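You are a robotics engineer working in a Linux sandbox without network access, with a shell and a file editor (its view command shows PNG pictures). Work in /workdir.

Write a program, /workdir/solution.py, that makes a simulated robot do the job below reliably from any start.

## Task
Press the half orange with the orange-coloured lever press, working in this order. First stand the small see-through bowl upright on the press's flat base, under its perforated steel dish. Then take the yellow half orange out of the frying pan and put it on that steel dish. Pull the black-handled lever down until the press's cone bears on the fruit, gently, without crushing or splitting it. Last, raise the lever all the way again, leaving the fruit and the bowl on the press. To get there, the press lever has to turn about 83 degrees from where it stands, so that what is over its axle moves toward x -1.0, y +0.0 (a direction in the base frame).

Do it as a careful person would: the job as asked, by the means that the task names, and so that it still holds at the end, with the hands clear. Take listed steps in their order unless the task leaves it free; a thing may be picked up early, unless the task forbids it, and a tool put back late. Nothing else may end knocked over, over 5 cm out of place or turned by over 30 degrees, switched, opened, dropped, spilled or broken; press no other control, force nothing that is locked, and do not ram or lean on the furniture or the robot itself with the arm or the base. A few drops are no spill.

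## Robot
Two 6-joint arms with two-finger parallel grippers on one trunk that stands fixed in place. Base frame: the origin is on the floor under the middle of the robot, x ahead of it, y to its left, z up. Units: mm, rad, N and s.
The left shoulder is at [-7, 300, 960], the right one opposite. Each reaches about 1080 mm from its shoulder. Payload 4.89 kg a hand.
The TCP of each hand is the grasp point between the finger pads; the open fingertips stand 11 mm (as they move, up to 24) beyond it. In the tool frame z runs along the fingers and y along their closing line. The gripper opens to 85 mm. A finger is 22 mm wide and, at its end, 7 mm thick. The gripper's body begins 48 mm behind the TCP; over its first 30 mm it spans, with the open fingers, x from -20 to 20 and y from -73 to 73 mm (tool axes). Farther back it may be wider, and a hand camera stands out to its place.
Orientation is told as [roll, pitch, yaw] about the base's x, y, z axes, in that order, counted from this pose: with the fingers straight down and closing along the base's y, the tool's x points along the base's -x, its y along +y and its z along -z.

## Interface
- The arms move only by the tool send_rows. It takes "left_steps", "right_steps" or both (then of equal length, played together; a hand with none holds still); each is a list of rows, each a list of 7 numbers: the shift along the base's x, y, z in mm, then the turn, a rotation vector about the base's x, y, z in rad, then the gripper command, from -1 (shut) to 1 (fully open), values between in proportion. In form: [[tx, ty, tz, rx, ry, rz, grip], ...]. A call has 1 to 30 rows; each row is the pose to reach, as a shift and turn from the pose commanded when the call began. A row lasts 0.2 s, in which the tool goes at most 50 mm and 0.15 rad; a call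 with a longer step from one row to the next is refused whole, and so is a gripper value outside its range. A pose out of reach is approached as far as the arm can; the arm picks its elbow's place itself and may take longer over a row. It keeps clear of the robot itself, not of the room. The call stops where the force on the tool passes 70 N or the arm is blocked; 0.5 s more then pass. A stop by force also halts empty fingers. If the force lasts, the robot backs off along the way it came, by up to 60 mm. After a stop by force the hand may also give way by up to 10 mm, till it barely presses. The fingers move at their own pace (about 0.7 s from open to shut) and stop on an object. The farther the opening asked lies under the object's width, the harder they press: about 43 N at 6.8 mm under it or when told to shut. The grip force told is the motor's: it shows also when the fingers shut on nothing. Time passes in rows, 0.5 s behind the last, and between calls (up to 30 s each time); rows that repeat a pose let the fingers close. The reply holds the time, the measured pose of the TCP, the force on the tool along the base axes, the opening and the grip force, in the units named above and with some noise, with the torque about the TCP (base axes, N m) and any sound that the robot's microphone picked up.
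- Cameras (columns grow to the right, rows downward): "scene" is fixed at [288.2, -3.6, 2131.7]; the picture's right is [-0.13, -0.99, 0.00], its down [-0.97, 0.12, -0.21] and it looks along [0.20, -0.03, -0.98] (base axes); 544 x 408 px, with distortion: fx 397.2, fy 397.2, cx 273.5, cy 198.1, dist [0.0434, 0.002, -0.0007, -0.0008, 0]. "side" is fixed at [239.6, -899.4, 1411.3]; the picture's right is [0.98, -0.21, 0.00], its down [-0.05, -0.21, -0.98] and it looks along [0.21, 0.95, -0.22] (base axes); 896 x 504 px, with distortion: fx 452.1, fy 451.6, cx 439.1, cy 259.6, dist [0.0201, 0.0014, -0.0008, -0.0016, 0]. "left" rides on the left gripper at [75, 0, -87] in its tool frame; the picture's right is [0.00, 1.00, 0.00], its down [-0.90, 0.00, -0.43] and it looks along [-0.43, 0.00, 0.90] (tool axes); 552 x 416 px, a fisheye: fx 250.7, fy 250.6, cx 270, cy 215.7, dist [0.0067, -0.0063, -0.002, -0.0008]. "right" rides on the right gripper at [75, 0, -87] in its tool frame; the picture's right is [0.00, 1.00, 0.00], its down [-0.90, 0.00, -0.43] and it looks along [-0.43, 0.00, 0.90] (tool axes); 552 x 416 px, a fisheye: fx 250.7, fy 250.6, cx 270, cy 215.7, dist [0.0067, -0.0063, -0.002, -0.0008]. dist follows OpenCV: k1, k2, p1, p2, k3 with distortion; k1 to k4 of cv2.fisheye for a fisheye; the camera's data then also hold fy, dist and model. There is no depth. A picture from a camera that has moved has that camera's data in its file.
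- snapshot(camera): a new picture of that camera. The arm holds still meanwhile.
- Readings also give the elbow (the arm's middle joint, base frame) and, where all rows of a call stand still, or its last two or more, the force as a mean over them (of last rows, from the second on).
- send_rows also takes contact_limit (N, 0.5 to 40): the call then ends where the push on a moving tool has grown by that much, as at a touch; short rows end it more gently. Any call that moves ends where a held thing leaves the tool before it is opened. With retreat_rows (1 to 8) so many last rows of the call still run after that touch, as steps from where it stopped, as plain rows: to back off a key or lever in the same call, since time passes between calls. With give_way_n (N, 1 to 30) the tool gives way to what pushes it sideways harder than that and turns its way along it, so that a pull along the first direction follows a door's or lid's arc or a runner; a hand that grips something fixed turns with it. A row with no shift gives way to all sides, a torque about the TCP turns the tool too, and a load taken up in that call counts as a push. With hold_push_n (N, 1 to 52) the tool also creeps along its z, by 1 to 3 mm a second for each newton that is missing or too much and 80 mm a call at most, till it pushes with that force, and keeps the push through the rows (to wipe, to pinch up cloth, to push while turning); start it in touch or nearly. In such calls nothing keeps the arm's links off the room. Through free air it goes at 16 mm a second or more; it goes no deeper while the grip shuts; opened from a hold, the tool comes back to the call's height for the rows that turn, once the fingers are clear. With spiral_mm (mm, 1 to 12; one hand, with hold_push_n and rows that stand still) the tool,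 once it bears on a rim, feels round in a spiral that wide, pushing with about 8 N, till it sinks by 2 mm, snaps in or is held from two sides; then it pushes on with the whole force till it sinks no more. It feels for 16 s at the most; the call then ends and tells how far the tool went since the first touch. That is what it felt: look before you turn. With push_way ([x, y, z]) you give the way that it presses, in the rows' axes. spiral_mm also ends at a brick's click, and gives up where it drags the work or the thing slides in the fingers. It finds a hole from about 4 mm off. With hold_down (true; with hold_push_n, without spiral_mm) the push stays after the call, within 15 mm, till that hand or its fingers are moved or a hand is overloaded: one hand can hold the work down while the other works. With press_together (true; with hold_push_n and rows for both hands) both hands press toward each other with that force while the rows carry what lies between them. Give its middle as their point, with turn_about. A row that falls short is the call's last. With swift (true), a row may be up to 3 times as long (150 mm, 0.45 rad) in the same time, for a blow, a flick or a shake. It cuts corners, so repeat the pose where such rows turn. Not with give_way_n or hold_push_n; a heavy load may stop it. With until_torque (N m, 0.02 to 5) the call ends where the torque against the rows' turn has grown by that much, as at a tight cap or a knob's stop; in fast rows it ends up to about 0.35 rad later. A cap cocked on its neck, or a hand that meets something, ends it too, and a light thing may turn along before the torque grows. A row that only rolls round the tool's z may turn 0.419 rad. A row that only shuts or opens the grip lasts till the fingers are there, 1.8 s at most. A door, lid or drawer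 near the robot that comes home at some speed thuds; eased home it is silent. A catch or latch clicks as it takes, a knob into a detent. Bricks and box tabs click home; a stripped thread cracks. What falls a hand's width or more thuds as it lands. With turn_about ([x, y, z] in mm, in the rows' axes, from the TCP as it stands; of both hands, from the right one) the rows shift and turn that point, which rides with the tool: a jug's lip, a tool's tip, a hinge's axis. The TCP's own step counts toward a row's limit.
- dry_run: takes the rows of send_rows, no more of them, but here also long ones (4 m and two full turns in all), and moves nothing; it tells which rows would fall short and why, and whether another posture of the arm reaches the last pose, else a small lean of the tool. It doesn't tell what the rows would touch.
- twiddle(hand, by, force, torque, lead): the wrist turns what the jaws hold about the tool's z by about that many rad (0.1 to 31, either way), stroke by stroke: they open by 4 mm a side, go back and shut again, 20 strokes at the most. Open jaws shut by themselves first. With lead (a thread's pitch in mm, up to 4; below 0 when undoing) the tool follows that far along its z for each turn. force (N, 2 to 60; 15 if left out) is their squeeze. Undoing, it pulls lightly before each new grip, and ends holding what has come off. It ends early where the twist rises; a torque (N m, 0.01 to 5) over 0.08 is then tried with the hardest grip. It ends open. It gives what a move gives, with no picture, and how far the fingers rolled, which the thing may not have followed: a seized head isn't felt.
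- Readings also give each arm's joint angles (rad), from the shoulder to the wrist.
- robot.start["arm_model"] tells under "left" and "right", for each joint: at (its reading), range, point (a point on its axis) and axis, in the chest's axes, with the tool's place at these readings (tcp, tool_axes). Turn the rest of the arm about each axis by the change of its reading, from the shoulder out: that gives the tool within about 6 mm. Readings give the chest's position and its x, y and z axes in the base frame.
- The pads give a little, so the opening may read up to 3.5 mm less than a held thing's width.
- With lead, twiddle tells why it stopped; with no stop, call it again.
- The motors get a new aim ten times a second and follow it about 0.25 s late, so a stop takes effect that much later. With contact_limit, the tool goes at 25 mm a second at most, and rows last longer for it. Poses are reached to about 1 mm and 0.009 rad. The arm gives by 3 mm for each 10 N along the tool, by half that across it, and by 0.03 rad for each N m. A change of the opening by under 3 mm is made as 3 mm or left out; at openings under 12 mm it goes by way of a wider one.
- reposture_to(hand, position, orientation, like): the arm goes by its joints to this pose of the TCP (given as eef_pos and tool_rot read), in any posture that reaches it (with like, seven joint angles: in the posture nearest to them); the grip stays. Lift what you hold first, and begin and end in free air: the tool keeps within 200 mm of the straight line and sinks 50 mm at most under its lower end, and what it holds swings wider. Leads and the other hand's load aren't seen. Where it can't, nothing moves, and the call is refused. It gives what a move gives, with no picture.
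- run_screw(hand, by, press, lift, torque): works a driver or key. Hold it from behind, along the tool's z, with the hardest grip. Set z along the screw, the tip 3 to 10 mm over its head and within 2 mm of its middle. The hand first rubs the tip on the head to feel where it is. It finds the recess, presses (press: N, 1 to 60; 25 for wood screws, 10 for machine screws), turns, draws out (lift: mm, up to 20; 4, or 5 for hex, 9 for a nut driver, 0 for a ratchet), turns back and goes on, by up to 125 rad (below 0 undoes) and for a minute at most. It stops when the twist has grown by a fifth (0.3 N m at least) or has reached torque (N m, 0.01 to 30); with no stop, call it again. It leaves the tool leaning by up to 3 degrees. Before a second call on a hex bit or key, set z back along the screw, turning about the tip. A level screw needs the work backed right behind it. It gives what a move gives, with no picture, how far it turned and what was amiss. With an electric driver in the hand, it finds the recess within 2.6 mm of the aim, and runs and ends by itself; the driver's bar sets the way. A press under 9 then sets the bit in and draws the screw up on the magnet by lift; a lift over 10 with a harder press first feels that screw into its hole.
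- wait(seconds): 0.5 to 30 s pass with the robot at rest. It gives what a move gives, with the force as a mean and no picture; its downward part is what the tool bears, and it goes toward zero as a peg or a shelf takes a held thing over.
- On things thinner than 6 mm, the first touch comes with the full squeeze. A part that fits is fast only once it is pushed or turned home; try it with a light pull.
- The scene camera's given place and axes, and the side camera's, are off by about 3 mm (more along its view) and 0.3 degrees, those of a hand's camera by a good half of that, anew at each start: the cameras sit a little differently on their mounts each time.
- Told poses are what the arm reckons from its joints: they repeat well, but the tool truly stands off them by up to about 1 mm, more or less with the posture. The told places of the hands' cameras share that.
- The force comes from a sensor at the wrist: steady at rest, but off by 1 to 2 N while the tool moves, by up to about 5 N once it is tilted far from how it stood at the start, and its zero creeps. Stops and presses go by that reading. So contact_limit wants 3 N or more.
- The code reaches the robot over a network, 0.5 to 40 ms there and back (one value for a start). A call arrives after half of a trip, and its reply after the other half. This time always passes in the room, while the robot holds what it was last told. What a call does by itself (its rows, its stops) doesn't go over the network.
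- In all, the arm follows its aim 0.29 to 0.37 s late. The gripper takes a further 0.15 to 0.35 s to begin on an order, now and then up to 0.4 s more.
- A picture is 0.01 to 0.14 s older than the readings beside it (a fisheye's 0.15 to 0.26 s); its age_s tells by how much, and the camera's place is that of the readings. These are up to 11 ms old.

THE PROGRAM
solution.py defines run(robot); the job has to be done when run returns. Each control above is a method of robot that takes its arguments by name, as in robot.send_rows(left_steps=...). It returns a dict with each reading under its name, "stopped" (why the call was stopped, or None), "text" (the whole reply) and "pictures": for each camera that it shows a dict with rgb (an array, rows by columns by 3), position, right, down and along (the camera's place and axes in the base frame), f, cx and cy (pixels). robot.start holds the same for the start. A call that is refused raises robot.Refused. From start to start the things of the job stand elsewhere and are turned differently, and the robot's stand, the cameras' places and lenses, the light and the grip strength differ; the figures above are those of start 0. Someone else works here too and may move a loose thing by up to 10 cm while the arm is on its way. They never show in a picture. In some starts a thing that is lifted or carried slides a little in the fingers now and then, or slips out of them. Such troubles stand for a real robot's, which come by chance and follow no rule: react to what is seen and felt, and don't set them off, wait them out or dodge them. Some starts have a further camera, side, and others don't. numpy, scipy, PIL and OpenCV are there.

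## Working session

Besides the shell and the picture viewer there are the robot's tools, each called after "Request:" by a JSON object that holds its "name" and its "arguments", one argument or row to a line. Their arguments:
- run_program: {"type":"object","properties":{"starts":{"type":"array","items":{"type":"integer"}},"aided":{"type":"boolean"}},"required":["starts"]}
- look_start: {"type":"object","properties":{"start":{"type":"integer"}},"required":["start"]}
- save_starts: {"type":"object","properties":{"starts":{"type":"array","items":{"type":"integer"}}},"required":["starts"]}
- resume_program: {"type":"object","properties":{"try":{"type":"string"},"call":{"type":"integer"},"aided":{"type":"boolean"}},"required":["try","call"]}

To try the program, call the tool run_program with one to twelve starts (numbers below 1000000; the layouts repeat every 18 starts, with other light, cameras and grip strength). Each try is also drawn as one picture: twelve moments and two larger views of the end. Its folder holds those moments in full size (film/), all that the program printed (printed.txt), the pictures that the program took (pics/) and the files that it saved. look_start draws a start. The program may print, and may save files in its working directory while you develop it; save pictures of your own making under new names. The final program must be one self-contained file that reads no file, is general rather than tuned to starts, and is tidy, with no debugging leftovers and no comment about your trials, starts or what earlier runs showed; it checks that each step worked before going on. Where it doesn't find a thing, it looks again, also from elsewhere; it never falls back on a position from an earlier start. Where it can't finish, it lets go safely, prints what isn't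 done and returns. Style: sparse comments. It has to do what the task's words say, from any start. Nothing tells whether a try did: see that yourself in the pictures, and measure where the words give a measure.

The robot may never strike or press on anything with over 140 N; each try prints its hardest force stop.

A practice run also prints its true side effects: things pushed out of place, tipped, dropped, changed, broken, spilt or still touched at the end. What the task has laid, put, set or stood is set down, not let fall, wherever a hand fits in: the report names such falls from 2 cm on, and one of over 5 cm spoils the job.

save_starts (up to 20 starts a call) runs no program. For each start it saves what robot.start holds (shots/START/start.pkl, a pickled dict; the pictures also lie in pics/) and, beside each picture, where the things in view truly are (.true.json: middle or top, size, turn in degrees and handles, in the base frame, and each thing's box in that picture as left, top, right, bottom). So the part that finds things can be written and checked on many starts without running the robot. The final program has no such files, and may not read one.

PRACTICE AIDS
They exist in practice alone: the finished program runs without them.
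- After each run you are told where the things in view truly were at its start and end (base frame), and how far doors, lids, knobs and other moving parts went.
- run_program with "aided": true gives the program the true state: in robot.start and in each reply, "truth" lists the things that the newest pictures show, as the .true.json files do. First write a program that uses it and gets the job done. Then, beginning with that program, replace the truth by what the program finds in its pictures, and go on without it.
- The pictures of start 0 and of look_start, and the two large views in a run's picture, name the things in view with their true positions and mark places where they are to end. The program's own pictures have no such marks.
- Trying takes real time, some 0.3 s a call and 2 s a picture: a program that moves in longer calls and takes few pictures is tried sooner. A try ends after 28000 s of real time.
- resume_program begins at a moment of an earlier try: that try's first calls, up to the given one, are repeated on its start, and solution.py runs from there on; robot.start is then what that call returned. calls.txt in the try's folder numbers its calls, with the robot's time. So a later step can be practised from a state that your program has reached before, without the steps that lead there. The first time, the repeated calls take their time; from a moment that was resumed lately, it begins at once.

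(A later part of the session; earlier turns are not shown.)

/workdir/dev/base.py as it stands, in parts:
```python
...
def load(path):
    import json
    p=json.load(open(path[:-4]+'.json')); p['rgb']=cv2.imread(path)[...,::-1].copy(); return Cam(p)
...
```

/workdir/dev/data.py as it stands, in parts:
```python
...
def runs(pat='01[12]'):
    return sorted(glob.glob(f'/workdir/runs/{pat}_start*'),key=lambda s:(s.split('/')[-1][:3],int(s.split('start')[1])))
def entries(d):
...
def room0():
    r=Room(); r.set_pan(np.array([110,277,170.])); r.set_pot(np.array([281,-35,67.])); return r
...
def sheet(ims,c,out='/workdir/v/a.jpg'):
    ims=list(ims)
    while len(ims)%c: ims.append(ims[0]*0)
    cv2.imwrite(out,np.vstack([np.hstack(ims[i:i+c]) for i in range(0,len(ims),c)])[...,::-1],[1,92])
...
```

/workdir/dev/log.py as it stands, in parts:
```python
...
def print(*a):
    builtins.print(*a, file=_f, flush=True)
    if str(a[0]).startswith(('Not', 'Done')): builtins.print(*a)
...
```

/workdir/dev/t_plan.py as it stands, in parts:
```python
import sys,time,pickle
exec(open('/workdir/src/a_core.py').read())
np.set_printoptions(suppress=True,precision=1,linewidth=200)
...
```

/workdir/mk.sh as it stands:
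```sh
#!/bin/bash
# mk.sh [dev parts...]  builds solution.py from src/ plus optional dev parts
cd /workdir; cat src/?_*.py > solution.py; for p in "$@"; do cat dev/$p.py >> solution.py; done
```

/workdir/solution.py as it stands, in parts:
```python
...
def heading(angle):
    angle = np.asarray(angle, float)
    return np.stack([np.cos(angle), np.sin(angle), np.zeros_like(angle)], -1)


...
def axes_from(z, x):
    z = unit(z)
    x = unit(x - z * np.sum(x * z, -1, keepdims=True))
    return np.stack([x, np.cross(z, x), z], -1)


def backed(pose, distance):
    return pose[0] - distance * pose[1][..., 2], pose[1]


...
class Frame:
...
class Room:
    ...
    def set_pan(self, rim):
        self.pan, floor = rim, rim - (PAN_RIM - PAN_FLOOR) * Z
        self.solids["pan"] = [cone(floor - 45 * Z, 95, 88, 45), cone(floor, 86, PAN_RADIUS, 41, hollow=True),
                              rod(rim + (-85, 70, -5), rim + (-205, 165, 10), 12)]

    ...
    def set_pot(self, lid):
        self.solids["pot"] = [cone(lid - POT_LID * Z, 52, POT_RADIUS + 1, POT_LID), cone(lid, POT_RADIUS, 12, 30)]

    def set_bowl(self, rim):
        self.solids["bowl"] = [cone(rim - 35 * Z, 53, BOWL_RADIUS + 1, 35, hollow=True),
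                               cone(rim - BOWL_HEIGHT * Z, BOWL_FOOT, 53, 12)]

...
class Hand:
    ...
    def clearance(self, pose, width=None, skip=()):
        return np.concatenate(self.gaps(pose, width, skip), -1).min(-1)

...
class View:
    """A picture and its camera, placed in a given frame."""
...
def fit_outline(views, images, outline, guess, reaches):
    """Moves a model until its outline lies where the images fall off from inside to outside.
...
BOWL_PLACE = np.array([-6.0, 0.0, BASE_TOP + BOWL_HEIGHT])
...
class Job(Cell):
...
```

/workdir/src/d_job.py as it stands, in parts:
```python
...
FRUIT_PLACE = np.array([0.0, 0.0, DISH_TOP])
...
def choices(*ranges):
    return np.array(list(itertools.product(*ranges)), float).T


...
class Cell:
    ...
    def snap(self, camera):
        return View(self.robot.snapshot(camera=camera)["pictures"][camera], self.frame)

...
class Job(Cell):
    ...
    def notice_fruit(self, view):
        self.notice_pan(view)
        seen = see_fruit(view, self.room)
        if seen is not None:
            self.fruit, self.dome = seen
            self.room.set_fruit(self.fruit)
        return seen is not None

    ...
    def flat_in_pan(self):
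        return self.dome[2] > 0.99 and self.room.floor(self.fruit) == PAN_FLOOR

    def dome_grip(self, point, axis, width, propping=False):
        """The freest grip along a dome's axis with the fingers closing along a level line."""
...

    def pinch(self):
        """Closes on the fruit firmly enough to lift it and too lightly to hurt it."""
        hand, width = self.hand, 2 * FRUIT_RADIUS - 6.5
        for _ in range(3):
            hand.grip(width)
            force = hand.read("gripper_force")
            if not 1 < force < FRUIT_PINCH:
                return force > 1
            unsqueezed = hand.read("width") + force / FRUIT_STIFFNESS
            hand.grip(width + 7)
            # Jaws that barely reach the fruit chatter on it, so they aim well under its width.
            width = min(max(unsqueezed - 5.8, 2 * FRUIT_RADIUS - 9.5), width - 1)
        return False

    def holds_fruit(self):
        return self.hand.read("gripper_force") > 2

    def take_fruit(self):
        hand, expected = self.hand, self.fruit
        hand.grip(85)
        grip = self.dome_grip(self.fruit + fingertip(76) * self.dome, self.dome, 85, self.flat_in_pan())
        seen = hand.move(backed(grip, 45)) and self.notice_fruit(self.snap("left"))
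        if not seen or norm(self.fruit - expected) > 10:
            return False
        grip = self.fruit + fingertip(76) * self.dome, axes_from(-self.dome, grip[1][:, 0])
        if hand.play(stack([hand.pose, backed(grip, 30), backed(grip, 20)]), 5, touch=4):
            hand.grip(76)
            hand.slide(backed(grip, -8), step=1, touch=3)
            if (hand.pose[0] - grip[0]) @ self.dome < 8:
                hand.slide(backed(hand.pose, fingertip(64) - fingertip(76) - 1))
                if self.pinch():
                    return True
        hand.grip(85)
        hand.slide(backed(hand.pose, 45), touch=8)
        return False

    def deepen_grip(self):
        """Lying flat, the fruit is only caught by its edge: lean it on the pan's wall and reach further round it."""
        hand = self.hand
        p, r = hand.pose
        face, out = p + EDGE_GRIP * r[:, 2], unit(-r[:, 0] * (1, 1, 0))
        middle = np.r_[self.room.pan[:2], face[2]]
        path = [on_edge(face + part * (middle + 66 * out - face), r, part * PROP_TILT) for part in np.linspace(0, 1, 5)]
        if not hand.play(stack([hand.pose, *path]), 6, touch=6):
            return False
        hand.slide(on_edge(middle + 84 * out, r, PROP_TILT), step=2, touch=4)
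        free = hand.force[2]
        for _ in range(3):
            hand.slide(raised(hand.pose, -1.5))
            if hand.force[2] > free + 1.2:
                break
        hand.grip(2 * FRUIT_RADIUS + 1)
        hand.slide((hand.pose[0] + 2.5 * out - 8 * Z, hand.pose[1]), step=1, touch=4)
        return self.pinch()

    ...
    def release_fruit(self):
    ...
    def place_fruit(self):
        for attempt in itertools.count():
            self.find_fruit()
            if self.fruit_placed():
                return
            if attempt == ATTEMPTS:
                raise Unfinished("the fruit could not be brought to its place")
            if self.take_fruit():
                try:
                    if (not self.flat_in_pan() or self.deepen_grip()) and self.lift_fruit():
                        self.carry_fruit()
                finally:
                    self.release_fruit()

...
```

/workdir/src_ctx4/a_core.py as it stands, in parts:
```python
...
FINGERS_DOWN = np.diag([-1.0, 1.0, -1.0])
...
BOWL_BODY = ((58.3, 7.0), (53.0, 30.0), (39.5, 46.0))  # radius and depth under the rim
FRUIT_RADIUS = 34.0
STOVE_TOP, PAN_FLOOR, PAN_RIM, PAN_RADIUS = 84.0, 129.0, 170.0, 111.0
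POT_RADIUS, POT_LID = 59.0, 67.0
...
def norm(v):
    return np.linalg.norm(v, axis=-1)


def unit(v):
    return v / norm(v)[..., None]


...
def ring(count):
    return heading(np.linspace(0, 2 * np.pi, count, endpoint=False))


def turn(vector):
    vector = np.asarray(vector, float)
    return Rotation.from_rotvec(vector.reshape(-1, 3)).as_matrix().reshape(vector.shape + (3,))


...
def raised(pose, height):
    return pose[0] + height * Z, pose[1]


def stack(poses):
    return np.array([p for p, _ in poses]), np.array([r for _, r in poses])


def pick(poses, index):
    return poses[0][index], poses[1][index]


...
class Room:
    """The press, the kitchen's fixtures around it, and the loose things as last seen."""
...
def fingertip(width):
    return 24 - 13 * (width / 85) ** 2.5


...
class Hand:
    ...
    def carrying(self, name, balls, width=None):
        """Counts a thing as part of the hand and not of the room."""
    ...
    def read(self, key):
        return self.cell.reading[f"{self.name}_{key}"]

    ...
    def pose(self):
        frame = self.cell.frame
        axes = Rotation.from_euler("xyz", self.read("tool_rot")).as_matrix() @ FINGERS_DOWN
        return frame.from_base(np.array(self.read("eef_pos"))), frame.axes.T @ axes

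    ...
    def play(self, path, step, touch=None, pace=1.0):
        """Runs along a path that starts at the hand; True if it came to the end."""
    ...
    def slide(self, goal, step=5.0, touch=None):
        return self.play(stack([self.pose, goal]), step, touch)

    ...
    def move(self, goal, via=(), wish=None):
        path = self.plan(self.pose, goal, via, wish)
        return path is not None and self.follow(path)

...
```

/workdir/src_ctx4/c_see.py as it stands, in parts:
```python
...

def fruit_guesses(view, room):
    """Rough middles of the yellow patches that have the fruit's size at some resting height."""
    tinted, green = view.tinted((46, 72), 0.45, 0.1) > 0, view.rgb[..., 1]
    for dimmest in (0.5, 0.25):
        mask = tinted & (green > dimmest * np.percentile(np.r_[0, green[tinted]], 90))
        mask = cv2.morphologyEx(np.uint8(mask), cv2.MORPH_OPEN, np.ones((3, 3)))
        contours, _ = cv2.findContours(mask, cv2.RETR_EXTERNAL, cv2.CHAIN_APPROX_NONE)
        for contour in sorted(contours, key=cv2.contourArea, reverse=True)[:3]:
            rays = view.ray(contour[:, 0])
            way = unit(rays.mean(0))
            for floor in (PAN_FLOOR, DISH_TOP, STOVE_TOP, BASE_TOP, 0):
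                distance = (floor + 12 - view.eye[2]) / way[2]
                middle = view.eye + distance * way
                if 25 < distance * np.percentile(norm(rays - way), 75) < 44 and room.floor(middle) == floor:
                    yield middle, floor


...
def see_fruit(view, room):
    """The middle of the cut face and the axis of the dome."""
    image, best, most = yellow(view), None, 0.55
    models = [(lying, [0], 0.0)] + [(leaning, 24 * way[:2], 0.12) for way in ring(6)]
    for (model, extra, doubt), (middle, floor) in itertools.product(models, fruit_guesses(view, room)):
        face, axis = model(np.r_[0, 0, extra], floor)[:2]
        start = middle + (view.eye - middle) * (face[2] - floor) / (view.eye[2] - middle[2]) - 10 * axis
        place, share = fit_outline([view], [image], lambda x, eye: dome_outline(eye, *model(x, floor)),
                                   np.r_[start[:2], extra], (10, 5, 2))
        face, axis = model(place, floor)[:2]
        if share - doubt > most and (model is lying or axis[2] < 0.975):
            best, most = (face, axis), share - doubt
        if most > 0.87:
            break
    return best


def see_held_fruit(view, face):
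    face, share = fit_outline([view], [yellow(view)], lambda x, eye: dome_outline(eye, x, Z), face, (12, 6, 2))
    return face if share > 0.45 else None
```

Request:
{"name": "resume_program", "arguments": {
  "try": "051_start203",
  "call": 43,
  "aided": true
}}

```text
start 203: the program ran to its end; ended at 124 s after 23 calls; force stops 0; side effects: orange half is still touched; picture: runs/057_start203/film.png
truly, at the start (base frame, mm): clear bowl middle [774.0, 1.0, 883.0], turned 102.0 degrees; press foot top [485.0, -110.0, 874.0], turned -90.0 degrees; orange half middle [600.0, 165.0, 1005.0], turned 0.0 degrees; press dish top [490.0, -110.0, 1032.0], turned -90.0 degrees; press lever middle [577.0, -110.0, 1221.0], turned to 95.0 degrees (shut 0.0, open 95.0); ginger root middle [613.0, -239.0, 1574.0], turned 60.0 degrees; steel plate middle [650.0, -250.0, 1570.0], turned 0.0 degrees; yellow-rimmed sieve middle [650.0, -284.0, 1610.0], turned -90.0 degrees
truly, at the end (base frame, mm): clear bowl middle [476.0, -109.0, 897.0], turned 62.0 degrees; press foot top [485.0, -110.0, 874.0], turned -90.0 degrees; orange half middle [625.0, 164.0, 1039.0], turned 0.0 degrees; press dish top [490.0, -110.0, 1032.0], turned -90.0 degrees; press lever middle [577.0, -110.0, 1221.0], turned to 95.0 degrees (shut 0.0, open 95.0); frying pan middle [544.0, 212.0, 1016.0], turned 141.0 degrees; right stove knob middle [425.0, 205.0, 911.0], turned to 0.0 degrees (shut 0.0, open 160.0); citrus press middle [505.0, -110.0, 976.0], turned -90.0 degrees; salt bowl lid middle [772.0, -145.0, 939.0], turned 0.0 degrees; salt bowl middle [772.0, -145.0, 891.0], turned 0.0 degrees; black pot middle [605.0, 592.0, 1044.0], turned 55.0 degrees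; glass pot lid middle [605.0, 592.0, 1123.0], turned 0.0 degrees
truly, parts that move: press lever turns from 0 (shut) to 95 (open) degrees: 95 at the start, 95 to 95 on the way, 95 at the end; right stove knob turns from 0 (shut) to 160 (open) degrees: 0 at the start, 0 to 0 on the way, 0 at the end
0 107.4 [182.5 274.  153.1] tool 38 fruit [184. 274. 162.] 36 rel [-6.6  0.  -6.1] 65.3 9.1 [-0.3 -2.2  1.2] [0.28, -0.01, 0.25]
0 109.0 [172.  273.8 159.1] tool 37 fruit [173. 274. 168.] 35 rel [-6.2  0.2 -6.5] 65.3 8.6 [ 0.8 -2.  -0.3] [0.25, 0.07, 0.2]
3 110.5 [167.5 273.8 161.1] tool 33 fruit [170. 274. 170.] 31 rel [-7.   0.2 -6.1] 65.3 8.3 [ 0.1 -1.9 -0.6] [0.25, -0.01, 0.18]
6 112.0 [162.7 274.3 162.4] tool 29 fruit [165. 274. 171.] 27 rel [-6.2 -0.3 -6.4] 65.3 8.9 [ 0.1 -1.7 -0.8] [0.22, -0.02, 0.14]
9 113.5 [158.1 273.8 163.7] tool 25 fruit [161. 274. 172.] 24 rel [-6.2  0.1 -6.3] 65.3 8.7 [ 0.4 -1.9 -1.1] [0.24, 0.0, 0.13]
12 115.0 [153.3 273.6 164.9] tool 21 fruit [157. 273. 173.] 20 rel [-6.4 -0.6 -6.2] 65.3 8.7 [ 0.6 -1.2 -0.8] [0.18, 0.05, 0.09]
15 116.5 [148.5 273.7 166.5] tool 17 fruit [153. 273. 174.] 16 rel [-6.5 -0.7 -5.8] 65.3 8.6 [ 0.3 -0.9 -0.9] [0.13, 0.01, 0.04]
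18 118.0 [144.1 274.  167.8] tool 13 fruit [149. 274. 175.] 12 rel [-6.4 -0.  -5.9] 65.3 8.6 [ 0.6 -0.5 -1. ] [0.1, 0.07, 0.03]
21 119.5 [139.3 274.2 169.4] tool 9 fruit [145. 274. 177.] 8 rel [-6.9 -0.2 -6.6] 65.3 8.9 [ 0.2 -0.6 -1.1] [0.11, 0.02, 0.02]
24 121.0 [134.2 274.1 170.9] tool 6 fruit [140. 274. 178.] 4 rel [-6.5 -0.2 -6.5] 65.3 8.4 [ 0.  -0.7 -0.7] [0.11, 0.01, -0.01]
27 122.5 [130.1 273.4 172.4] tool 2 fruit [137. 273. 179.] 0 rel [-7.1 -0.5 -6.4] 65.3 8.4 [-0.4 -0.1 -1. ] [0.01, -0.05, -0.01]
30 123.7 [128.2 274.1 172.9] tool 0 fruit [135. 274. 179.] 2 rel [-6.8 -0.2 -6.1] 65.3 8.8 [-0.1 -0.1 -0.6] [0.02, 0.0, 0.01]
```

```bash
cd /workdir && ./mk.sh && cat > dev/t_up.py <<'E'
import sys,json,pickle,glob; sys.path.insert(0,'.')
from solution import *
np.set_printoptions(suppress=True,precision=2,linewidth=200)
im=cv2.imread('runs/051_start203/pics/075_left.png')[...,::-1]; hsv=cv2.cvtColor(np.float32(im)/255,cv2.COLOR_RGB2HSV)
for x in list(range(220,250,2))+[260,270,280]: print(x,im[222,x],hsv[222,x])
for n,(x,y) in dict(press=(100,110),pot=(90,375)).items(): print(n,im[y,x],hsv[y,x])
print(json.load(open('runs/051_start203/pics/075_left.json')))
start=pickle.load(open(sorted(glob.glob('shots/*/start.pkl'))[0],'rb'))
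class R: pass
R.start=start
for org in ((490,-110,860),(590,-160,860),(540,-210,860),(640,-160,860)):
    j=Job(R); j.frame=Frame(org,0); j.room.set_pan(np.array([110,275,170.])); j.room.set_bowl(BOWL_PLACE); j.room.set_pot(np.array([282,-35,67.]))
    az=np.radians(range(0,360,15))
    def ax(s): 
        s=np.radians(s); return axes_from(heading(az)*np.sin(s)-Z*np.cos(s),heading(az)*np.cos(s)+Z*np.sin(s))
    print(org)
    for name,face,slants in (('pan',(110,275,162),(40,50,60)),('dish',(0,0,196),(-80,-90,-100))):
        for s in slants:
            g=backed((np.tile(face,(24,1)),ax(s)),6)
            print(name,s,np.min([j.hand.clearance(backed(g,b),85) for b in (0,25,50)],0).clip(-9,99).round().astype(int))
E
python dev/t_up.py
```

```text
220 [25 24 23] [30.    0.08  0.1 ]
222 [24 23 22] [30.    0.08  0.09]
224 [22 21 19] [40.    0.14  0.09]
226 [41 35 17] [45.    0.59  0.16]
228 [162 147 103] [44.75  0.36  0.64]
230 [231 212 160] [43.94  0.31  0.91]
232 [230 211 160] [43.71  0.3   0.9 ]
234 [232 211 158] [42.97  0.32  0.91]
236 [233 197 126] [39.81  0.46  0.91]
238 [223 158  48] [37.71  0.78  0.87]
240 [226 150  12] [38.69  0.95  0.89]
242 [228 150   7] [38.82  0.97  0.89]
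244 [229 151   9] [38.73  0.96  0.9 ]
246 [229 151   8] [38.82  0.97  0.9 ]
248 [228 150   8] [38.73  0.96  0.89]
260 [230 153   8] [39.19  0.97  0.9 ]
270 [227 156  31] [38.27  0.86  0.89]
280 [231 152   9] [38.65  0.96  0.91]
press [199 118  75] [20.81  0.62  0.78]
pot [30 27 26] [15.    0.13  0.12]
{'position': [554.4, 140.6, 1158.3], 'right': [0.1718, 0.9851, -0.0149], 'down': [0.9673, -0.1658, 0.1919], 'along': [0.1865, -0.0474, -0.9813], 'f': 250.7, 'cx': 270.0, 'cy': 215.7, 'fy': 250.6, 'dist': [0.0067, -0.0063, -0.002, -0.0008], 'model': 'fisheye', 'age_s': 0.189}
(490, -110, 860)
pan 40 [24 24 24 24 24 24  3 24 24 24  6 -9 -9 -9  6 24 24 24 18 -4 -6  9 21 -7]
pan 50 [ 8  8  8  8  8  6 -9  8  8  5 -9 -9 -9 -9 -9  8  8  8 -3 -9  2  2  4 -8]
pan 60 [-9 -6 -6 -6 -6 -9 -9 -6 -6 -9 -9 -9 -9 -9 -9 -9 -6 -9 -9 -9 -9 -9 -9 -9]
dish -80 [-9 -9 -9 -9 -9 -9 -9 -9 -9 11 11 11 11  2 -9 11 -9 -9 -9 -9 -9 -9 -9 -9]
dish -90 [-9 -9 -9 -9 -9 -9 -9 -9 -9 -9  1 10 10 -9 -9 -9 -9 -9 -9 -9 -9 -9 -9 -9]
dish -100 [-9 -9 -9 -9 -9 -9 -9 -9 -9 -9 -9  2  2 -9 -9 -6 -9 -9 -9 -9 -9 -9 -9 -9]
(590, -160, 860)
pan 40 [24 24 24 24 24 24  3 -9 -9 -9 -9 -9 -9 -9 -5 24 24 24 11 -9 -9 -8 12 -9]
pan 50 [ 8  8  8  8  8  6 -9 -9 -9 -9 -9 -9 -9 -9 -9  8  8  8 -9 -9 -9  2  4 -9]
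pan 60 [-9 -6 -6 -6 -6 -9 -9 -9 -9 -9 -9 -9 -9 -9 -9 -9 -6 -9 -9 -9 -9 -9 -9 -9]
dish -80 [-9 -9 -9 -9 -9 -9 -9 -9 -9 11 11 11 11 11 -9 -1 -9 -9 -9 -9 -9 -9 -9 -9]
dish -90 [-9 -9 -9 -9 -9 -9 -9 -9 -9 -9  8 10 10  7 -9 -9 -9 -9 -9 -9 -9 -9 -9 -9]
dish -100 [-9 -9 -9 -9 -9 -9 -9 -9 -9 -9 -9  2  2 -9 -9 -9 -9 -9 -9 -9 -9 -9 -9 -9]
(540, -210, 860)
pan 40 [24 24 24 24 24 24  3 -4 -9 -9 -9 -9 -9 -9  6 24 24 24  3 -9 -9 -9 -5 -1]
pan 50 [ 8  8  8  8  8  6 -9 -9 -9 -9 -9 -9 -9 -9 -9  8  8  5 -9 -9 -9 -9  2 -2]
pan 60 [-9 -8 -6 -6 -6 -9 -9 -9 -9 -9 -9 -9 -9 -9 -9 -9 -6 -9 -9 -9 -9 -9 -9 -9]
dish -80 [-9 -9 -9 -9 -9 -9 -9 -9 -9 11 11 11 11  2 -9 -9 -9 -9 -9 -9 -9 -9 -9 -9]
dish -90 [-9 -9 -9 -9 -9 -9 -9 -9 -9 -9 -5 10 10 -9 -9 -9 -9 -9 -9 -9 -9 -9 -9 -9]
dish -100 [-9 -9 -9 -9 -9 -9 -9 -9 -9 -9 -9  2  1 -9 -9 -9 -9 -9 -9 -9 -9 -9 -9 -9]
(640, -160, 860)
pan 40 [24 24 24 24 24 24 -2 -9 -9 -9 -9 -9 -9 -9 -9 -7 24 24 11 -9 -9 -6 15 -9]
pan 50 [ 8  8  8  8  8  6 -9 -9 -9 -9 -9 -9 -9 -9 -9 -9  8  8 -9 -9 -9  2  4 -9]
pan 60 [-9 -6 -6 -6 -6 -9 -9 -9 -9 -9 -9 -9 -9 -9 -9 -9 -6 -9 -9 -9 -9 -9 -9 -9]
dish -80 [-9 -9 -9 -9 -9 -9 -9 -9 -7 11 11 11 11 11 -9 -9 -9 -9 -9 -9 -9 -9 -9 -9]
dish -90 [-9 -9 -9 -9 -9 -9 -9 -9 -9 -9 10 10 10 10 -9 -9 -9 -9 -9 -9 -9 -9 -9 -9]
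dish -100 [-9 -9 -9 -9 -9 -9 -9 -9 -9 -9 -4  2  2 -9 -9 -9 -9 -9 -9 -9 -9 -9 -9 -9]
```

```bash
cd /workdir && cp -r src src_v3 && python - <<'E'
p='src/a_core.py'; s=open(p).read()
s=s.replace("FRUIT_RADIUS = 34.0\n","FRUIT_RADIUS, FRUIT_HEIGHT, FLESH_RADIUS = 34.0, 33.0, 29.5\n")
open(p,'w').write(s)

p='src/c_see.py'; s=open(p).read()
s=s.replace('''def fruit_guesses(view, room):
    """Rough middles of the yellow patches that have the fruit's size at some resting height."""
    tinted, green = view.tinted((46, 72), 0.45, 0.1) > 0, view.rgb[..., 1]
''','''def fruit_guesses(view, room, hues, saturation, height):
    """Rough middles of the coloured patches that have the fruit's size at a given height over some floor."""
    tinted, green = view.tinted(hues, saturation, 0.1) > 0, view.rgb[..., 1]
''')
s=s.replace("distance = (floor + 12 - view.eye[2]) / way[2]","distance = (floor + height - view.eye[2]) / way[2]")
s=s.replace('''    for (model, extra, doubt), (middle, floor) in itertools.product(models, fruit_guesses(view, room)):
''','''    guesses = fruit_guesses(view, room, (46, 72), 0.45, 12)
    for (model, extra, doubt), (middle, floor) in itertools.product(models, guesses):
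''')
s=s.replace('''def see_held_fruit(''','''def flesh_outline(eye, face):
    points = face + FLESH_RADIUS * ring(60)
    return points, unit(np.cross(points - eye, np.cross(Z, ring(60))))


def see_upturned_fruit(view, room):
    """The same for a fruit that lies on its dome and shows its orange flesh."""
    red, green, blue = np.moveaxis(view.rgb, -1, 0)
    image, best, most = np.minimum(red - green, green - blue).clip(0), None, 0.65
    for middle, _ in fruit_guesses(view, room, (28, 47), 0.68, FRUIT_HEIGHT):
        place, share = fit_outline([view], [image], lambda x, eye: flesh_outline(eye, np.r_[x, middle[2]]),
                                   middle[:2], (6, 3, 2))
        if share > most:
            best, most = (np.r_[place, middle[2]], -Z), share
    return best


def see_held_fruit(''')
open(p,'w').write(s)
E
./mk.sh && cat dev/data.py | head -30; cat > dev/t_up2.py <<'E'
import sys,json,pickle,glob; sys.path.insert(0,'.')
import solution as S
from solution import *
np.set_printoptions(suppress=True,precision=2,linewidth=200)
fr=Frame((490,-110,860),0); room=Room(); room.set_pan(np.array([110,275,170.]))
f0=S.fit_outline
def f(*a):
    r=f0(*a); print('    ',r[0],round(r[1],2)); return r
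S.fit_outline=f
for R in (28.5,29.5,30.5):
  S.FLESH_RADIUS=R; print('R',R)
  for n in sorted(glob.glob('runs/051_start203/pics/*_left.png'))[7:13]:
    p=json.load(open(n[:-3]+'json')); p['rgb']=cv2.imread(n)[...,::-1]
    print(n[-12:],see_upturned_fruit(View(p,fr),room))
E
python dev/t_up2.py
```

```text
import sys,glob,pickle,json,time,os
for f in sorted(glob.glob('/workdir/src/?_*.py')): exec(compile(open(f).read(),f,'exec'))
np.set_printoptions(suppress=True,precision=1,linewidth=200)
def runs(pat='01[12]'):
    return sorted(glob.glob(f'/workdir/runs/{pat}_start*'),key=lambda s:(s.split('/')[-1][:3],int(s.split('start')[1])))
def entries(d):
    L=pickle.load(open(d+'/log.pkl','rb')); dish=[l['truth']['press dish']['top'] for l in L if 'press dish' in l['truth']][0]; fr=Frame([*dish[:2],860]); out=[]
    for i,l in enumerate(L):
        if 'png' not in l: continue
        p=dict(l['pic'],rgb=cv2.imdecode(l['png'],1)); l['picture']=p; l['view']=View(p,fr); l['true_frame']=fr; l['tag']=d.split('/')[-1].replace('start','')+f':{i}'
        T=l['truth']; b=T.get('clear bowl'); o=T.get('orange half')
        l['bowl']=b and fr.from_base(np.array(b['centre'])+23.5*Z); l['btilt']=b and b['tilt']
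        l['fruit']=o and fr.from_base(np.array([*o['centre'][:2],o['foot_top_z'][0]])); l['ftilt']=o and o['tilt']; out.append(l)
    return out
def start_pics(d):
    out=[]
    for f in sorted(glob.glob(d+'/pics/000_*.png')):
        p=json.load(open(f[:-4]+'.json')); p['rgb']=cv2.imread(f)[...,::-1].copy(); p['name']=f[:-4].split('_')[-1]; out.append(p)
    return out
def room0():
    r=Room(); r.set_pan(np.array([110,277,170.])); r.set_pot(np.array([281,-35,67.])); return r
def rect(v,c,half=90,step=0.7,img=None):
    a=np.arange(-half,half,step); P=np.stack(np.meshgrid(a,-a,[0.]),-1)[:,:,0]+c; uv=v.project(P).astype(np.float32)
    return cv2.remap(v.rgb if img is None else img,uv[...,0],uv[...,1],cv2.INTER_CUBIC)
def sheet(ims,c,out='/workdir/v/a.jpg'):
    ims=list(ims)
    while len(ims)%c: ims.append(ims[0]*0)
    cv2.imwrite(out,np.vstack([np.hstack(ims[i:i+c]) for i in range(0,len(ims),c)])[...,::-1],[1,92])
def label(im,t):
    im=np.ascontiguousarray(im); cv2.putText(im,t,(2,12),0,0.4,(255,255,0),1); return im
R 28.5
     [103.02 250.27] 1.0
     [103.02 250.27] 1.0
069_left.png (array([103.02, 250.27, 162.  ]), array([-0., -0., -1.]))
     [102.94 251.94] 1.0
     [102.94 251.94] 1.0
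072_left.png (array([102.94, 251.94, 162.  ]), array([-0., -0., -1.]))
     [102.99 251.11] 1.0
     [102.99 251.11] 1.0
075_left.png (array([102.99, 251.11, 162.  ]), array([-0., -0., -1.]))
     [102.85 250.17] 1.0
     [102.85 250.17] 1.0
078_left.png (array([102.85, 250.17, 162.  ]), array([-0., -0., -1.]))
     [102.63 250.45] 1.0
     [102.63 250.45] 1.0
080_left.png (array([102.63, 250.45, 162.  ]), array([-0., -0., -1.]))
082_left.png None
R 29.5
     [103.09 250.29] 1.0
     [103.09 250.29] 1.0
069_left.png (array([103.09, 250.29, 162.  ]), array([-0., -0., -1.]))
     [102.95 251.63] 1.0
     [102.95 251.63] 1.0
072_left.png (array([102.95, 251.63, 162.  ]), array([-0., -0., -1.]))
     [103.2  251.11] 1.0
     [103.2  251.11] 1.0
075_left.png (array([103.2 , 251.11, 162.  ]), array([-0., -0., -1.]))
     [102.83 250.15] 1.0
     [102.83 250.15] 1.0
078_left.png (array([102.83, 250.15, 162.  ]), array([-0., -0., -1.]))
     [102.98 250.5 ] 1.0
     [102.98 250.5 ] 1.0
080_left.png (array([102.98, 250.5 , 162.  ]), array([-0., -0., -1.]))
082_left.png None
R 30.5
     [103.85 251.51] 0.48
     [103.85 251.51] 0.48
069_left.png None
     [104.14 250.83] 0.55
     [104.14 250.83] 0.55
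072_left.png None
     [104.63 251.1 ] 0.48
     [104.63 251.1 ] 0.48
075_left.png None
     [101.77 250.88] 0.5
     [101.77 250.88] 0.5
078_left.png None
     [103.67 251.74] 0.55
     [103.67 251.74] 0.55
080_left.png None
082_left.png None
```

```bash
cd /workdir && python - <<'E'
p='src/a_core.py'; s=open(p).read()
s=s.replace("34.0, 33.0, 29.5\n","34.0, 33.0, 29.0\n")
open(p,'w').write(s)

p='src/c_see.py'; s=open(p).read()
a=s.index('def flesh_outline'); b=s.index('def see_held_fruit')
s=s[:a]+'''def flesh_outline(eye, place, height):
    points = np.r_[place[:2], height] + (FLESH_RADIUS + 1.2 * np.sin(place[2])) * ring(60)
    return points, unit(np.cross(points - eye, np.cross(Z, ring(60))))


def see_upturned_fruit(view, room):
    """The same for a fruit that lies on its dome and shows its orange flesh."""
    red, green, blue = np.moveaxis(view.rgb, -1, 0)
    image, best, most = np.minimum(red - green, green - blue).clip(0), None, 0.65
    for middle, _ in fruit_guesses(view, room, (28, 47), 0.68, FRUIT_HEIGHT):
        place, share = fit_outline([view], [image], lambda x, eye: flesh_outline(eye, x, middle[2]),
                                   np.r_[middle[:2], 0], (6, 3, 2))
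        if share > most:
            best, most = (np.r_[place[:2], middle[2]], -Z), share
    return best


'''+s[b:]
open(p,'w').write(s)

p='src/d_job.py'; s=open(p).read()
s=s.replace("seen = see_fruit(view, self.room)","seen = see_upturned_fruit(view, self.room) or see_fruit(view, self.room)")
s=s.replace('''    def pinch(self):
''','''    def slanting_grip(self, face, slants):
        """The freest grip across a cut face with the hand at a slant, the camera on top where that is positive."""
        azimuth, slant = choices(np.radians(range(-140, 141, 10)), np.radians(slants))
        grips = backed((face, turn(azimuth[:, None] * Z) @ turn(slant[:, None] * Y) @ FINGERS_DOWN), 6)
        gap = np.min([self.hand.clearance(backed(grips, back), 85, ("fruit",)) for back in (0, 25, 50)], 0)
        return pick(grips, np.argmax(np.minimum(gap, 12) + 40 * np.abs(slant) - 2 * np.abs(azimuth)))

    def pinch(self):
''')
a=s.index('    def take_fruit(self):'); b=s.index('    def deepen_grip')
s=s[:a]+'''    def reach_fruit(self, grip):
        """Hovers with open fingers and looks once more; True if the fruit still lies there."""
        expected = self.fruit
        self.hand.grip(85)
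        seen = self.hand.move(backed(grip, 45)) and self.notice_fruit(self.snap("left"))
        return seen and norm(self.fruit - expected) < 10

    def leave_fruit(self):
        self.hand.grip(85)
        self.hand.slide(backed(self.hand.pose, 45), touch=8)

    def take_fruit(self):
        hand = self.hand
        grip = self.dome_grip(self.fruit + fingertip(76) * self.dome, self.dome, 85, self.flat_in_pan())
        if not self.reach_fruit(grip):
            return False
        grip = self.fruit + fingertip(76) * self.dome, axes_from(-self.dome, grip[1][:, 0])
        if hand.play(stack([hand.pose, backed(grip, 30), backed(grip, 20)]), 5, touch=4):
            hand.grip(76)
            hand.slide(backed(grip, -8), step=1, touch=3)
            if (hand.pose[0] - grip[0]) @ self.dome < 8:
                hand.slide(backed(hand.pose, fingertip(64) - fingertip(76) - 1))
                if self.pinch():
                    return True
        self.leave_fruit()
        return False

    def turn_fruit_over(self):
        """Takes an upturned fruit at a slant and lays it on the dish with a level hand, so that it tips face down."""
        hand = self.hand
        grip = self.slanting_grip(self.fruit, range(30, 56, 5))
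        if not self.reach_fruit(grip):
            return
        grip = backed((self.fruit, grip[1]), 6)
        if hand.play(stack([hand.pose, backed(grip, 35), grip]), 5, touch=4):
            hand.grip(76)
            if self.pinch():
                place = backed(self.slanting_grip(FRUIT_PLACE + 42 * Z, (-80, -85, -90)), -7)
                upright = raised((grip[0], axes_from(-Z, grip[1][:, 0])), 80)
                try:
                    with hand.carrying("fruit", np.array([[0, 0, 6, FRUIT_RADIUS]])):
                        if hand.slide(raised(hand.pose, 12), touch=6) and self.holds_fruit():
                            hand.move(place, [upright, raised(backed(place, 70), 30)])
                finally:
                    self.release_fruit()
                return
        self.leave_fruit()

'''+s[b:]
s=s.replace('''            if self.take_fruit():
''','''            if self.dome[2] < 0:
                self.turn_fruit_over()
            elif self.take_fruit():
''')
open(p,'w').write(s)
E
./mk.sh && cat > dev/t_up3.py <<'E'
exec(open('/workdir/dev/data.py').read())
room=room0(); n=0; t=time.time(); tt=0
for d in runs('02[24]')+runs('048')+runs('052'):
    for l in entries(d):
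        if l['who'] in ('find_fruit','take_fruit','survey'):
            t=time.time(); r=see_upturned_fruit(l['view'],room); tt=max(tt,time.time()-t); n+=1
            if r is not None: print(l['tag'],l['who'],r,l['fruit'],l['ftilt'])
print(n,tt)
E
python dev/t_up3.py
cat > dev/e9.py <<'E'
def run(robot):
    j = Job(robot); j.frame = Frame((490, -110, 860), 0)
    j.room.set_pan(np.array([110, 275, 170.])); j.room.set_pot(np.array([282, -35, 67.])); j.bowl = BOWL_PLACE.copy(); j.room.set_bowl(j.bowl)
    j.place_fruit()
E
./mk.sh log e9
```

```text
263 0.06454014778137207
```

Request:
{"name": "resume_program", "arguments": {
  "try": "051_start203",
  "call": 51,
  "aided": true
}}

```text
start 203: the program crashed; ended at 241 s after 86 calls; force stops 0; side effects: orange half tipped; orange half was let fall 3 cm into its place; picture: runs/058_start203/film.png
truly, at the start (base frame, mm): clear bowl middle [774.0, 1.0, 883.0], turned 102.0 degrees; press foot top [485.0, -110.0, 874.0], turned -90.0 degrees; orange half middle [600.0, 165.0, 1005.0], turned 0.0 degrees; press dish top [490.0, -110.0, 1032.0], turned -90.0 degrees; press lever middle [577.0, -110.0, 1221.0], turned to 95.0 degrees (shut 0.0, open 95.0); ginger root middle [613.0, -239.0, 1574.0], turned 60.0 degrees; steel plate middle [650.0, -250.0, 1570.0], turned 0.0 degrees; yellow-rimmed sieve middle [650.0, -284.0, 1610.0], turned -90.0 degrees
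truly, at the end (base frame, mm): clear bowl middle [476.0, -109.0, 897.0], turned 62.0 degrees; press foot top [485.0, -110.0, 874.0], turned -90.0 degrees; orange half middle [594.0, 142.0, 1005.0], turned 178.0 degrees; press dish top [490.0, -110.0, 1032.0], turned -90.0 degrees; press lever middle [577.0, -110.0, 1221.0], turned to 95.0 degrees (shut 0.0, open 95.0); frying pan middle [544.0, 212.0, 1016.0], turned 141.0 degrees; citrus press middle [505.0, -110.0, 976.0], turned -90.0 degrees; right stove knob middle [425.0, 205.0, 911.0], turned to 0.0 degrees (shut 0.0, open 160.0); salt bowl lid middle [772.0, -145.0, 939.0], turned 0.0 degrees; glass pot lid middle [605.0, 592.0, 1123.0], turned 0.0 degrees; salt bowl middle [772.0, -145.0, 891.0], turned 0.0 degrees; black pot middle [605.0, 592.0, 1044.0], turned 55.0 degrees; big red cooker switch middle [824.0, 495.0, 1416.0], turned to 0.0 degrees (shut 0.0, open 22.0)
truly, parts that move: press lever turns from 0 (shut) to 95 (open) degrees: 95 at the start, 95 to 95 on the way, 95 at the end; right stove knob turns from 0 (shut) to 160 (open) degrees: 0 at the start, 0 to 0 on the way, 0 at the end; big red cooker switch turns from 0 (shut) to 22 (open) degrees: 0 at the start, 0 to 0 on the way, 0 at the end
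Traceback (most recent call last):
  File "solution.py", line 1259, in run
    j.place_fruit()
    ~~~~~~~~~~~~~^^
  File "solution.py", line 1104, in place_fruit
    raise Unfinished("the fruit could not be brought to its place")
<run_path>.Unfinished: the fruit could not be brought to its place
```

```bash
cd /workdir && grep -v "SEE pan" runs/058_start203/log.txt | head -50 | cut -c1-170
```

```text
  PLAN [157.8 275.  279.1] 73.1 mid 74.0 len 50 top 283 0.0s
 127 l follow<move<look_at 3 [158.3 274.7 279.4] w 76.0 0.1 F [-0.3 -0.4  0.2] 
  SNAP 0 left find_fruit clear  [-14.   1.  37.] t0 orange [104. 252. 145.] t180 95.0
 129 l grip<reach_fruit<turn_fruit_over<place_fruit 3 [158.1 274.7 279.5] w 84.8 0.0 F [-0.2 -0.3  0.3] 
  PLAN [129.3 284.  191.3] 22.5 mid 33.8 len 275 top 280 0.0s
 132 l follow<move<reach_fruit 10 [131.2 285.4 200.8] w 84.8 0.1 F [-1.   3.2  1.9] 
 133 l follow<move<reach_fruit 4 [128.7 283.3 191.2] w 84.8 0.1 F [-0.8  2.6  2.5] 
  SNAP 1 left reach_fruit clear  [-14.   1.  37.] t0 orange [104. 252. 145.] t180 95.0
  SEE fruit None 0.0s
  PLAN [153.2 307.7 303.4] 21.8 mid 37.3 len 195 top 303 0.0s
 135 l follow<move<look_at 3 [130.  286.1 200.3] w 84.8 0.0 F [-0.8  2.8  1.4] 
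 137 l follow<move<look_at 8 [153.7 307.6 303.5] w 84.8 0.0 F [-0.4  0.8 -0.1] 
  FRAME [ 490. -110.  860.] 0.0 dish in it [  0.   0. 172.]
  SNAP 2 left find_fruit clear  [-14.   1.  37.] t0 orange [104. 252. 145.] t180 95.0
 139 l grip<reach_fruit<turn_fruit_over<place_fruit 3 [153.7 307.7 303.4] w 84.8 0.0 F [-0.5  0.9 -0.1] 
  PLAN [130.2 282.5 191.3] 22.5 mid 39.0 len 195 top 303 0.0s
 141 l follow<move<reach_fruit 7 [132.2 286.  204.5] w 84.8 0.1 F [-0.6  3.1  2.1] 
 143 l follow<move<reach_fruit 4 [130.3 282.4 190.8] w 84.8 0.1 F [-1.   2.8  2.2] 
  FRAME [ 490. -110.  860.] 0.0 dish in it [  0.   0. 172.]
  SNAP 3 left reach_fruit clear  [-14.   1.  37.] t0 orange [104. 252. 145.] t180 95.0
  SEE fruit None 0.0s
  PLAN [154.2 306.2 303.4] 21.6 mid 36.8 len 195 top 303 0.0s
 144 l follow<move<look_at 3 [132.1 285.3 200.5] w 84.8 0.1 F [-1.   3.2  1.3] 
 147 l follow<move<look_at 8 [154.1 305.8 303.9] w 84.8 0.0 F [-0.1  0.9 -0.5] 
  SNAP 4 left find_fruit clear  [-14.   1.  37.] t0 orange [104. 252. 145.] t180 95.0
 148 l grip<reach_fruit<turn_fruit_over<place_fruit 3 [154.1 305.8 303.9] w 84.8 0.0 F [-0.1  1.  -0.5] 
  PLAN [130.7 282.7 191.3] 22.5 mid 38.4 len 195 top 304 0.0s
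 150 l follow<move<reach_fruit 7 [132.6 286.  203.9] w 84.8 0.1 F [-1.5  3.1  1.7] 
 152 l follow<move<reach_fruit 4 [130.3 283.1 191.2] w 84.8 0.2 F [-1.1  3.4  2.2] 
  SNAP 5 left reach_fruit clear  [-14.   1.  37.] t0 orange [104. 252. 145.] t180 95.0
  SEE fruit None 0.0s
  PLAN [154.6 306.3 303.4] 22.2 mid 36.6 len 195 top 303 0.0s
 154 l follow<move<look_at 3 [132.2 284.6 200.4] w 84.8 0.1 F [-1.1  2.9  1.4] 
 156 l follow<move<look_at 8 [154.5 306.6 303.6] w 84.8 0.0 F [-0.4  1.1  0. ] 
  SNAP 6 left find_fruit clear  [-14.   1.  37.] t0 orange [104. 252. 145.] t180 95.0
 158 l grip<reach_fruit<turn_fruit_over<place_fruit 3 [154.4 306.6 303.6] w 84.8 0.1 F [-0.5  1.1  0.1] 
  PLAN [130.2 282.8 191.3] 22.4 mid 38.8 len 195 top 304 0.0s
 160 l follow<move<reach_fruit 7 [132.3 286.3 204.2] w 84.8 0.0 F [-0.9  3.1  2.2] 
 161 l follow<move<reach_fruit 4 [130.4 283.1 190.9] w 84.8 0.0 F [-1.2  3.1  2.1] 
  SNAP 7 left reach_fruit clear  [-14.   1.  37.] t0 orange [104. 252. 145.] t180 95.0
  SEE fruit None 0.0s
  PLAN [154.1 306.5 303.4] 22.0 mid 36.3 len 195 top 303 0.0s
 163 l follow<move<look_at 3 [132.1 285.3 200. ] w 84.8 0.1 F [-0.9  3.1  1.7] 
 166 l follow<move<look_at 8 [154.2 306.4 304. ] w 84.8 0.2 F [-0.7  1.  -0.1] 
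  SNAP 8 left find_fruit clear  [-14.   1.  37.] t0 orange [104. 252. 145.] t180 95.0
 167 l grip<reach_fruit<turn_fruit_over<place_fruit 3 [154.2 306.4 303.9] w 84.8 0.0 F [-0.9  1.2  0. ] 
  PLAN [130.4 282.4 191.3] 22.5 mid 38.7 len 195 top 304 0.0s
 169 l follow<move<reach_fruit 7 [132.1 285.5 203.8] w 84.8 0.2 F [-1.3  3.1  2.2] 
 171 l follow<move<reach_fruit 3 [130.8 282.7 191.5] w 84.8 0.0 F [-1.2  3.   2. ] 
  SNAP 9 left reach_fruit clear  [-14.   1.  37.] t0 orange [104. 252. 145.] t180 95.0
```

```bash
cd /workdir && cat > dev/t_up4.py <<'E'
exec(open('/workdir/dev/data.py').read())
L=entries('/workdir/runs/058_start203'); ims=[]
for l in L[:2]:
    v=l['view']; ims+=[l['picture']['rgb'], np.uint8(255*v.tinted((28,47),0.68,0.1))[...,None].repeat(3,-1)]
sheet(ims,2)
E
python dev/t_up4.py
```

```text
(no output)
```

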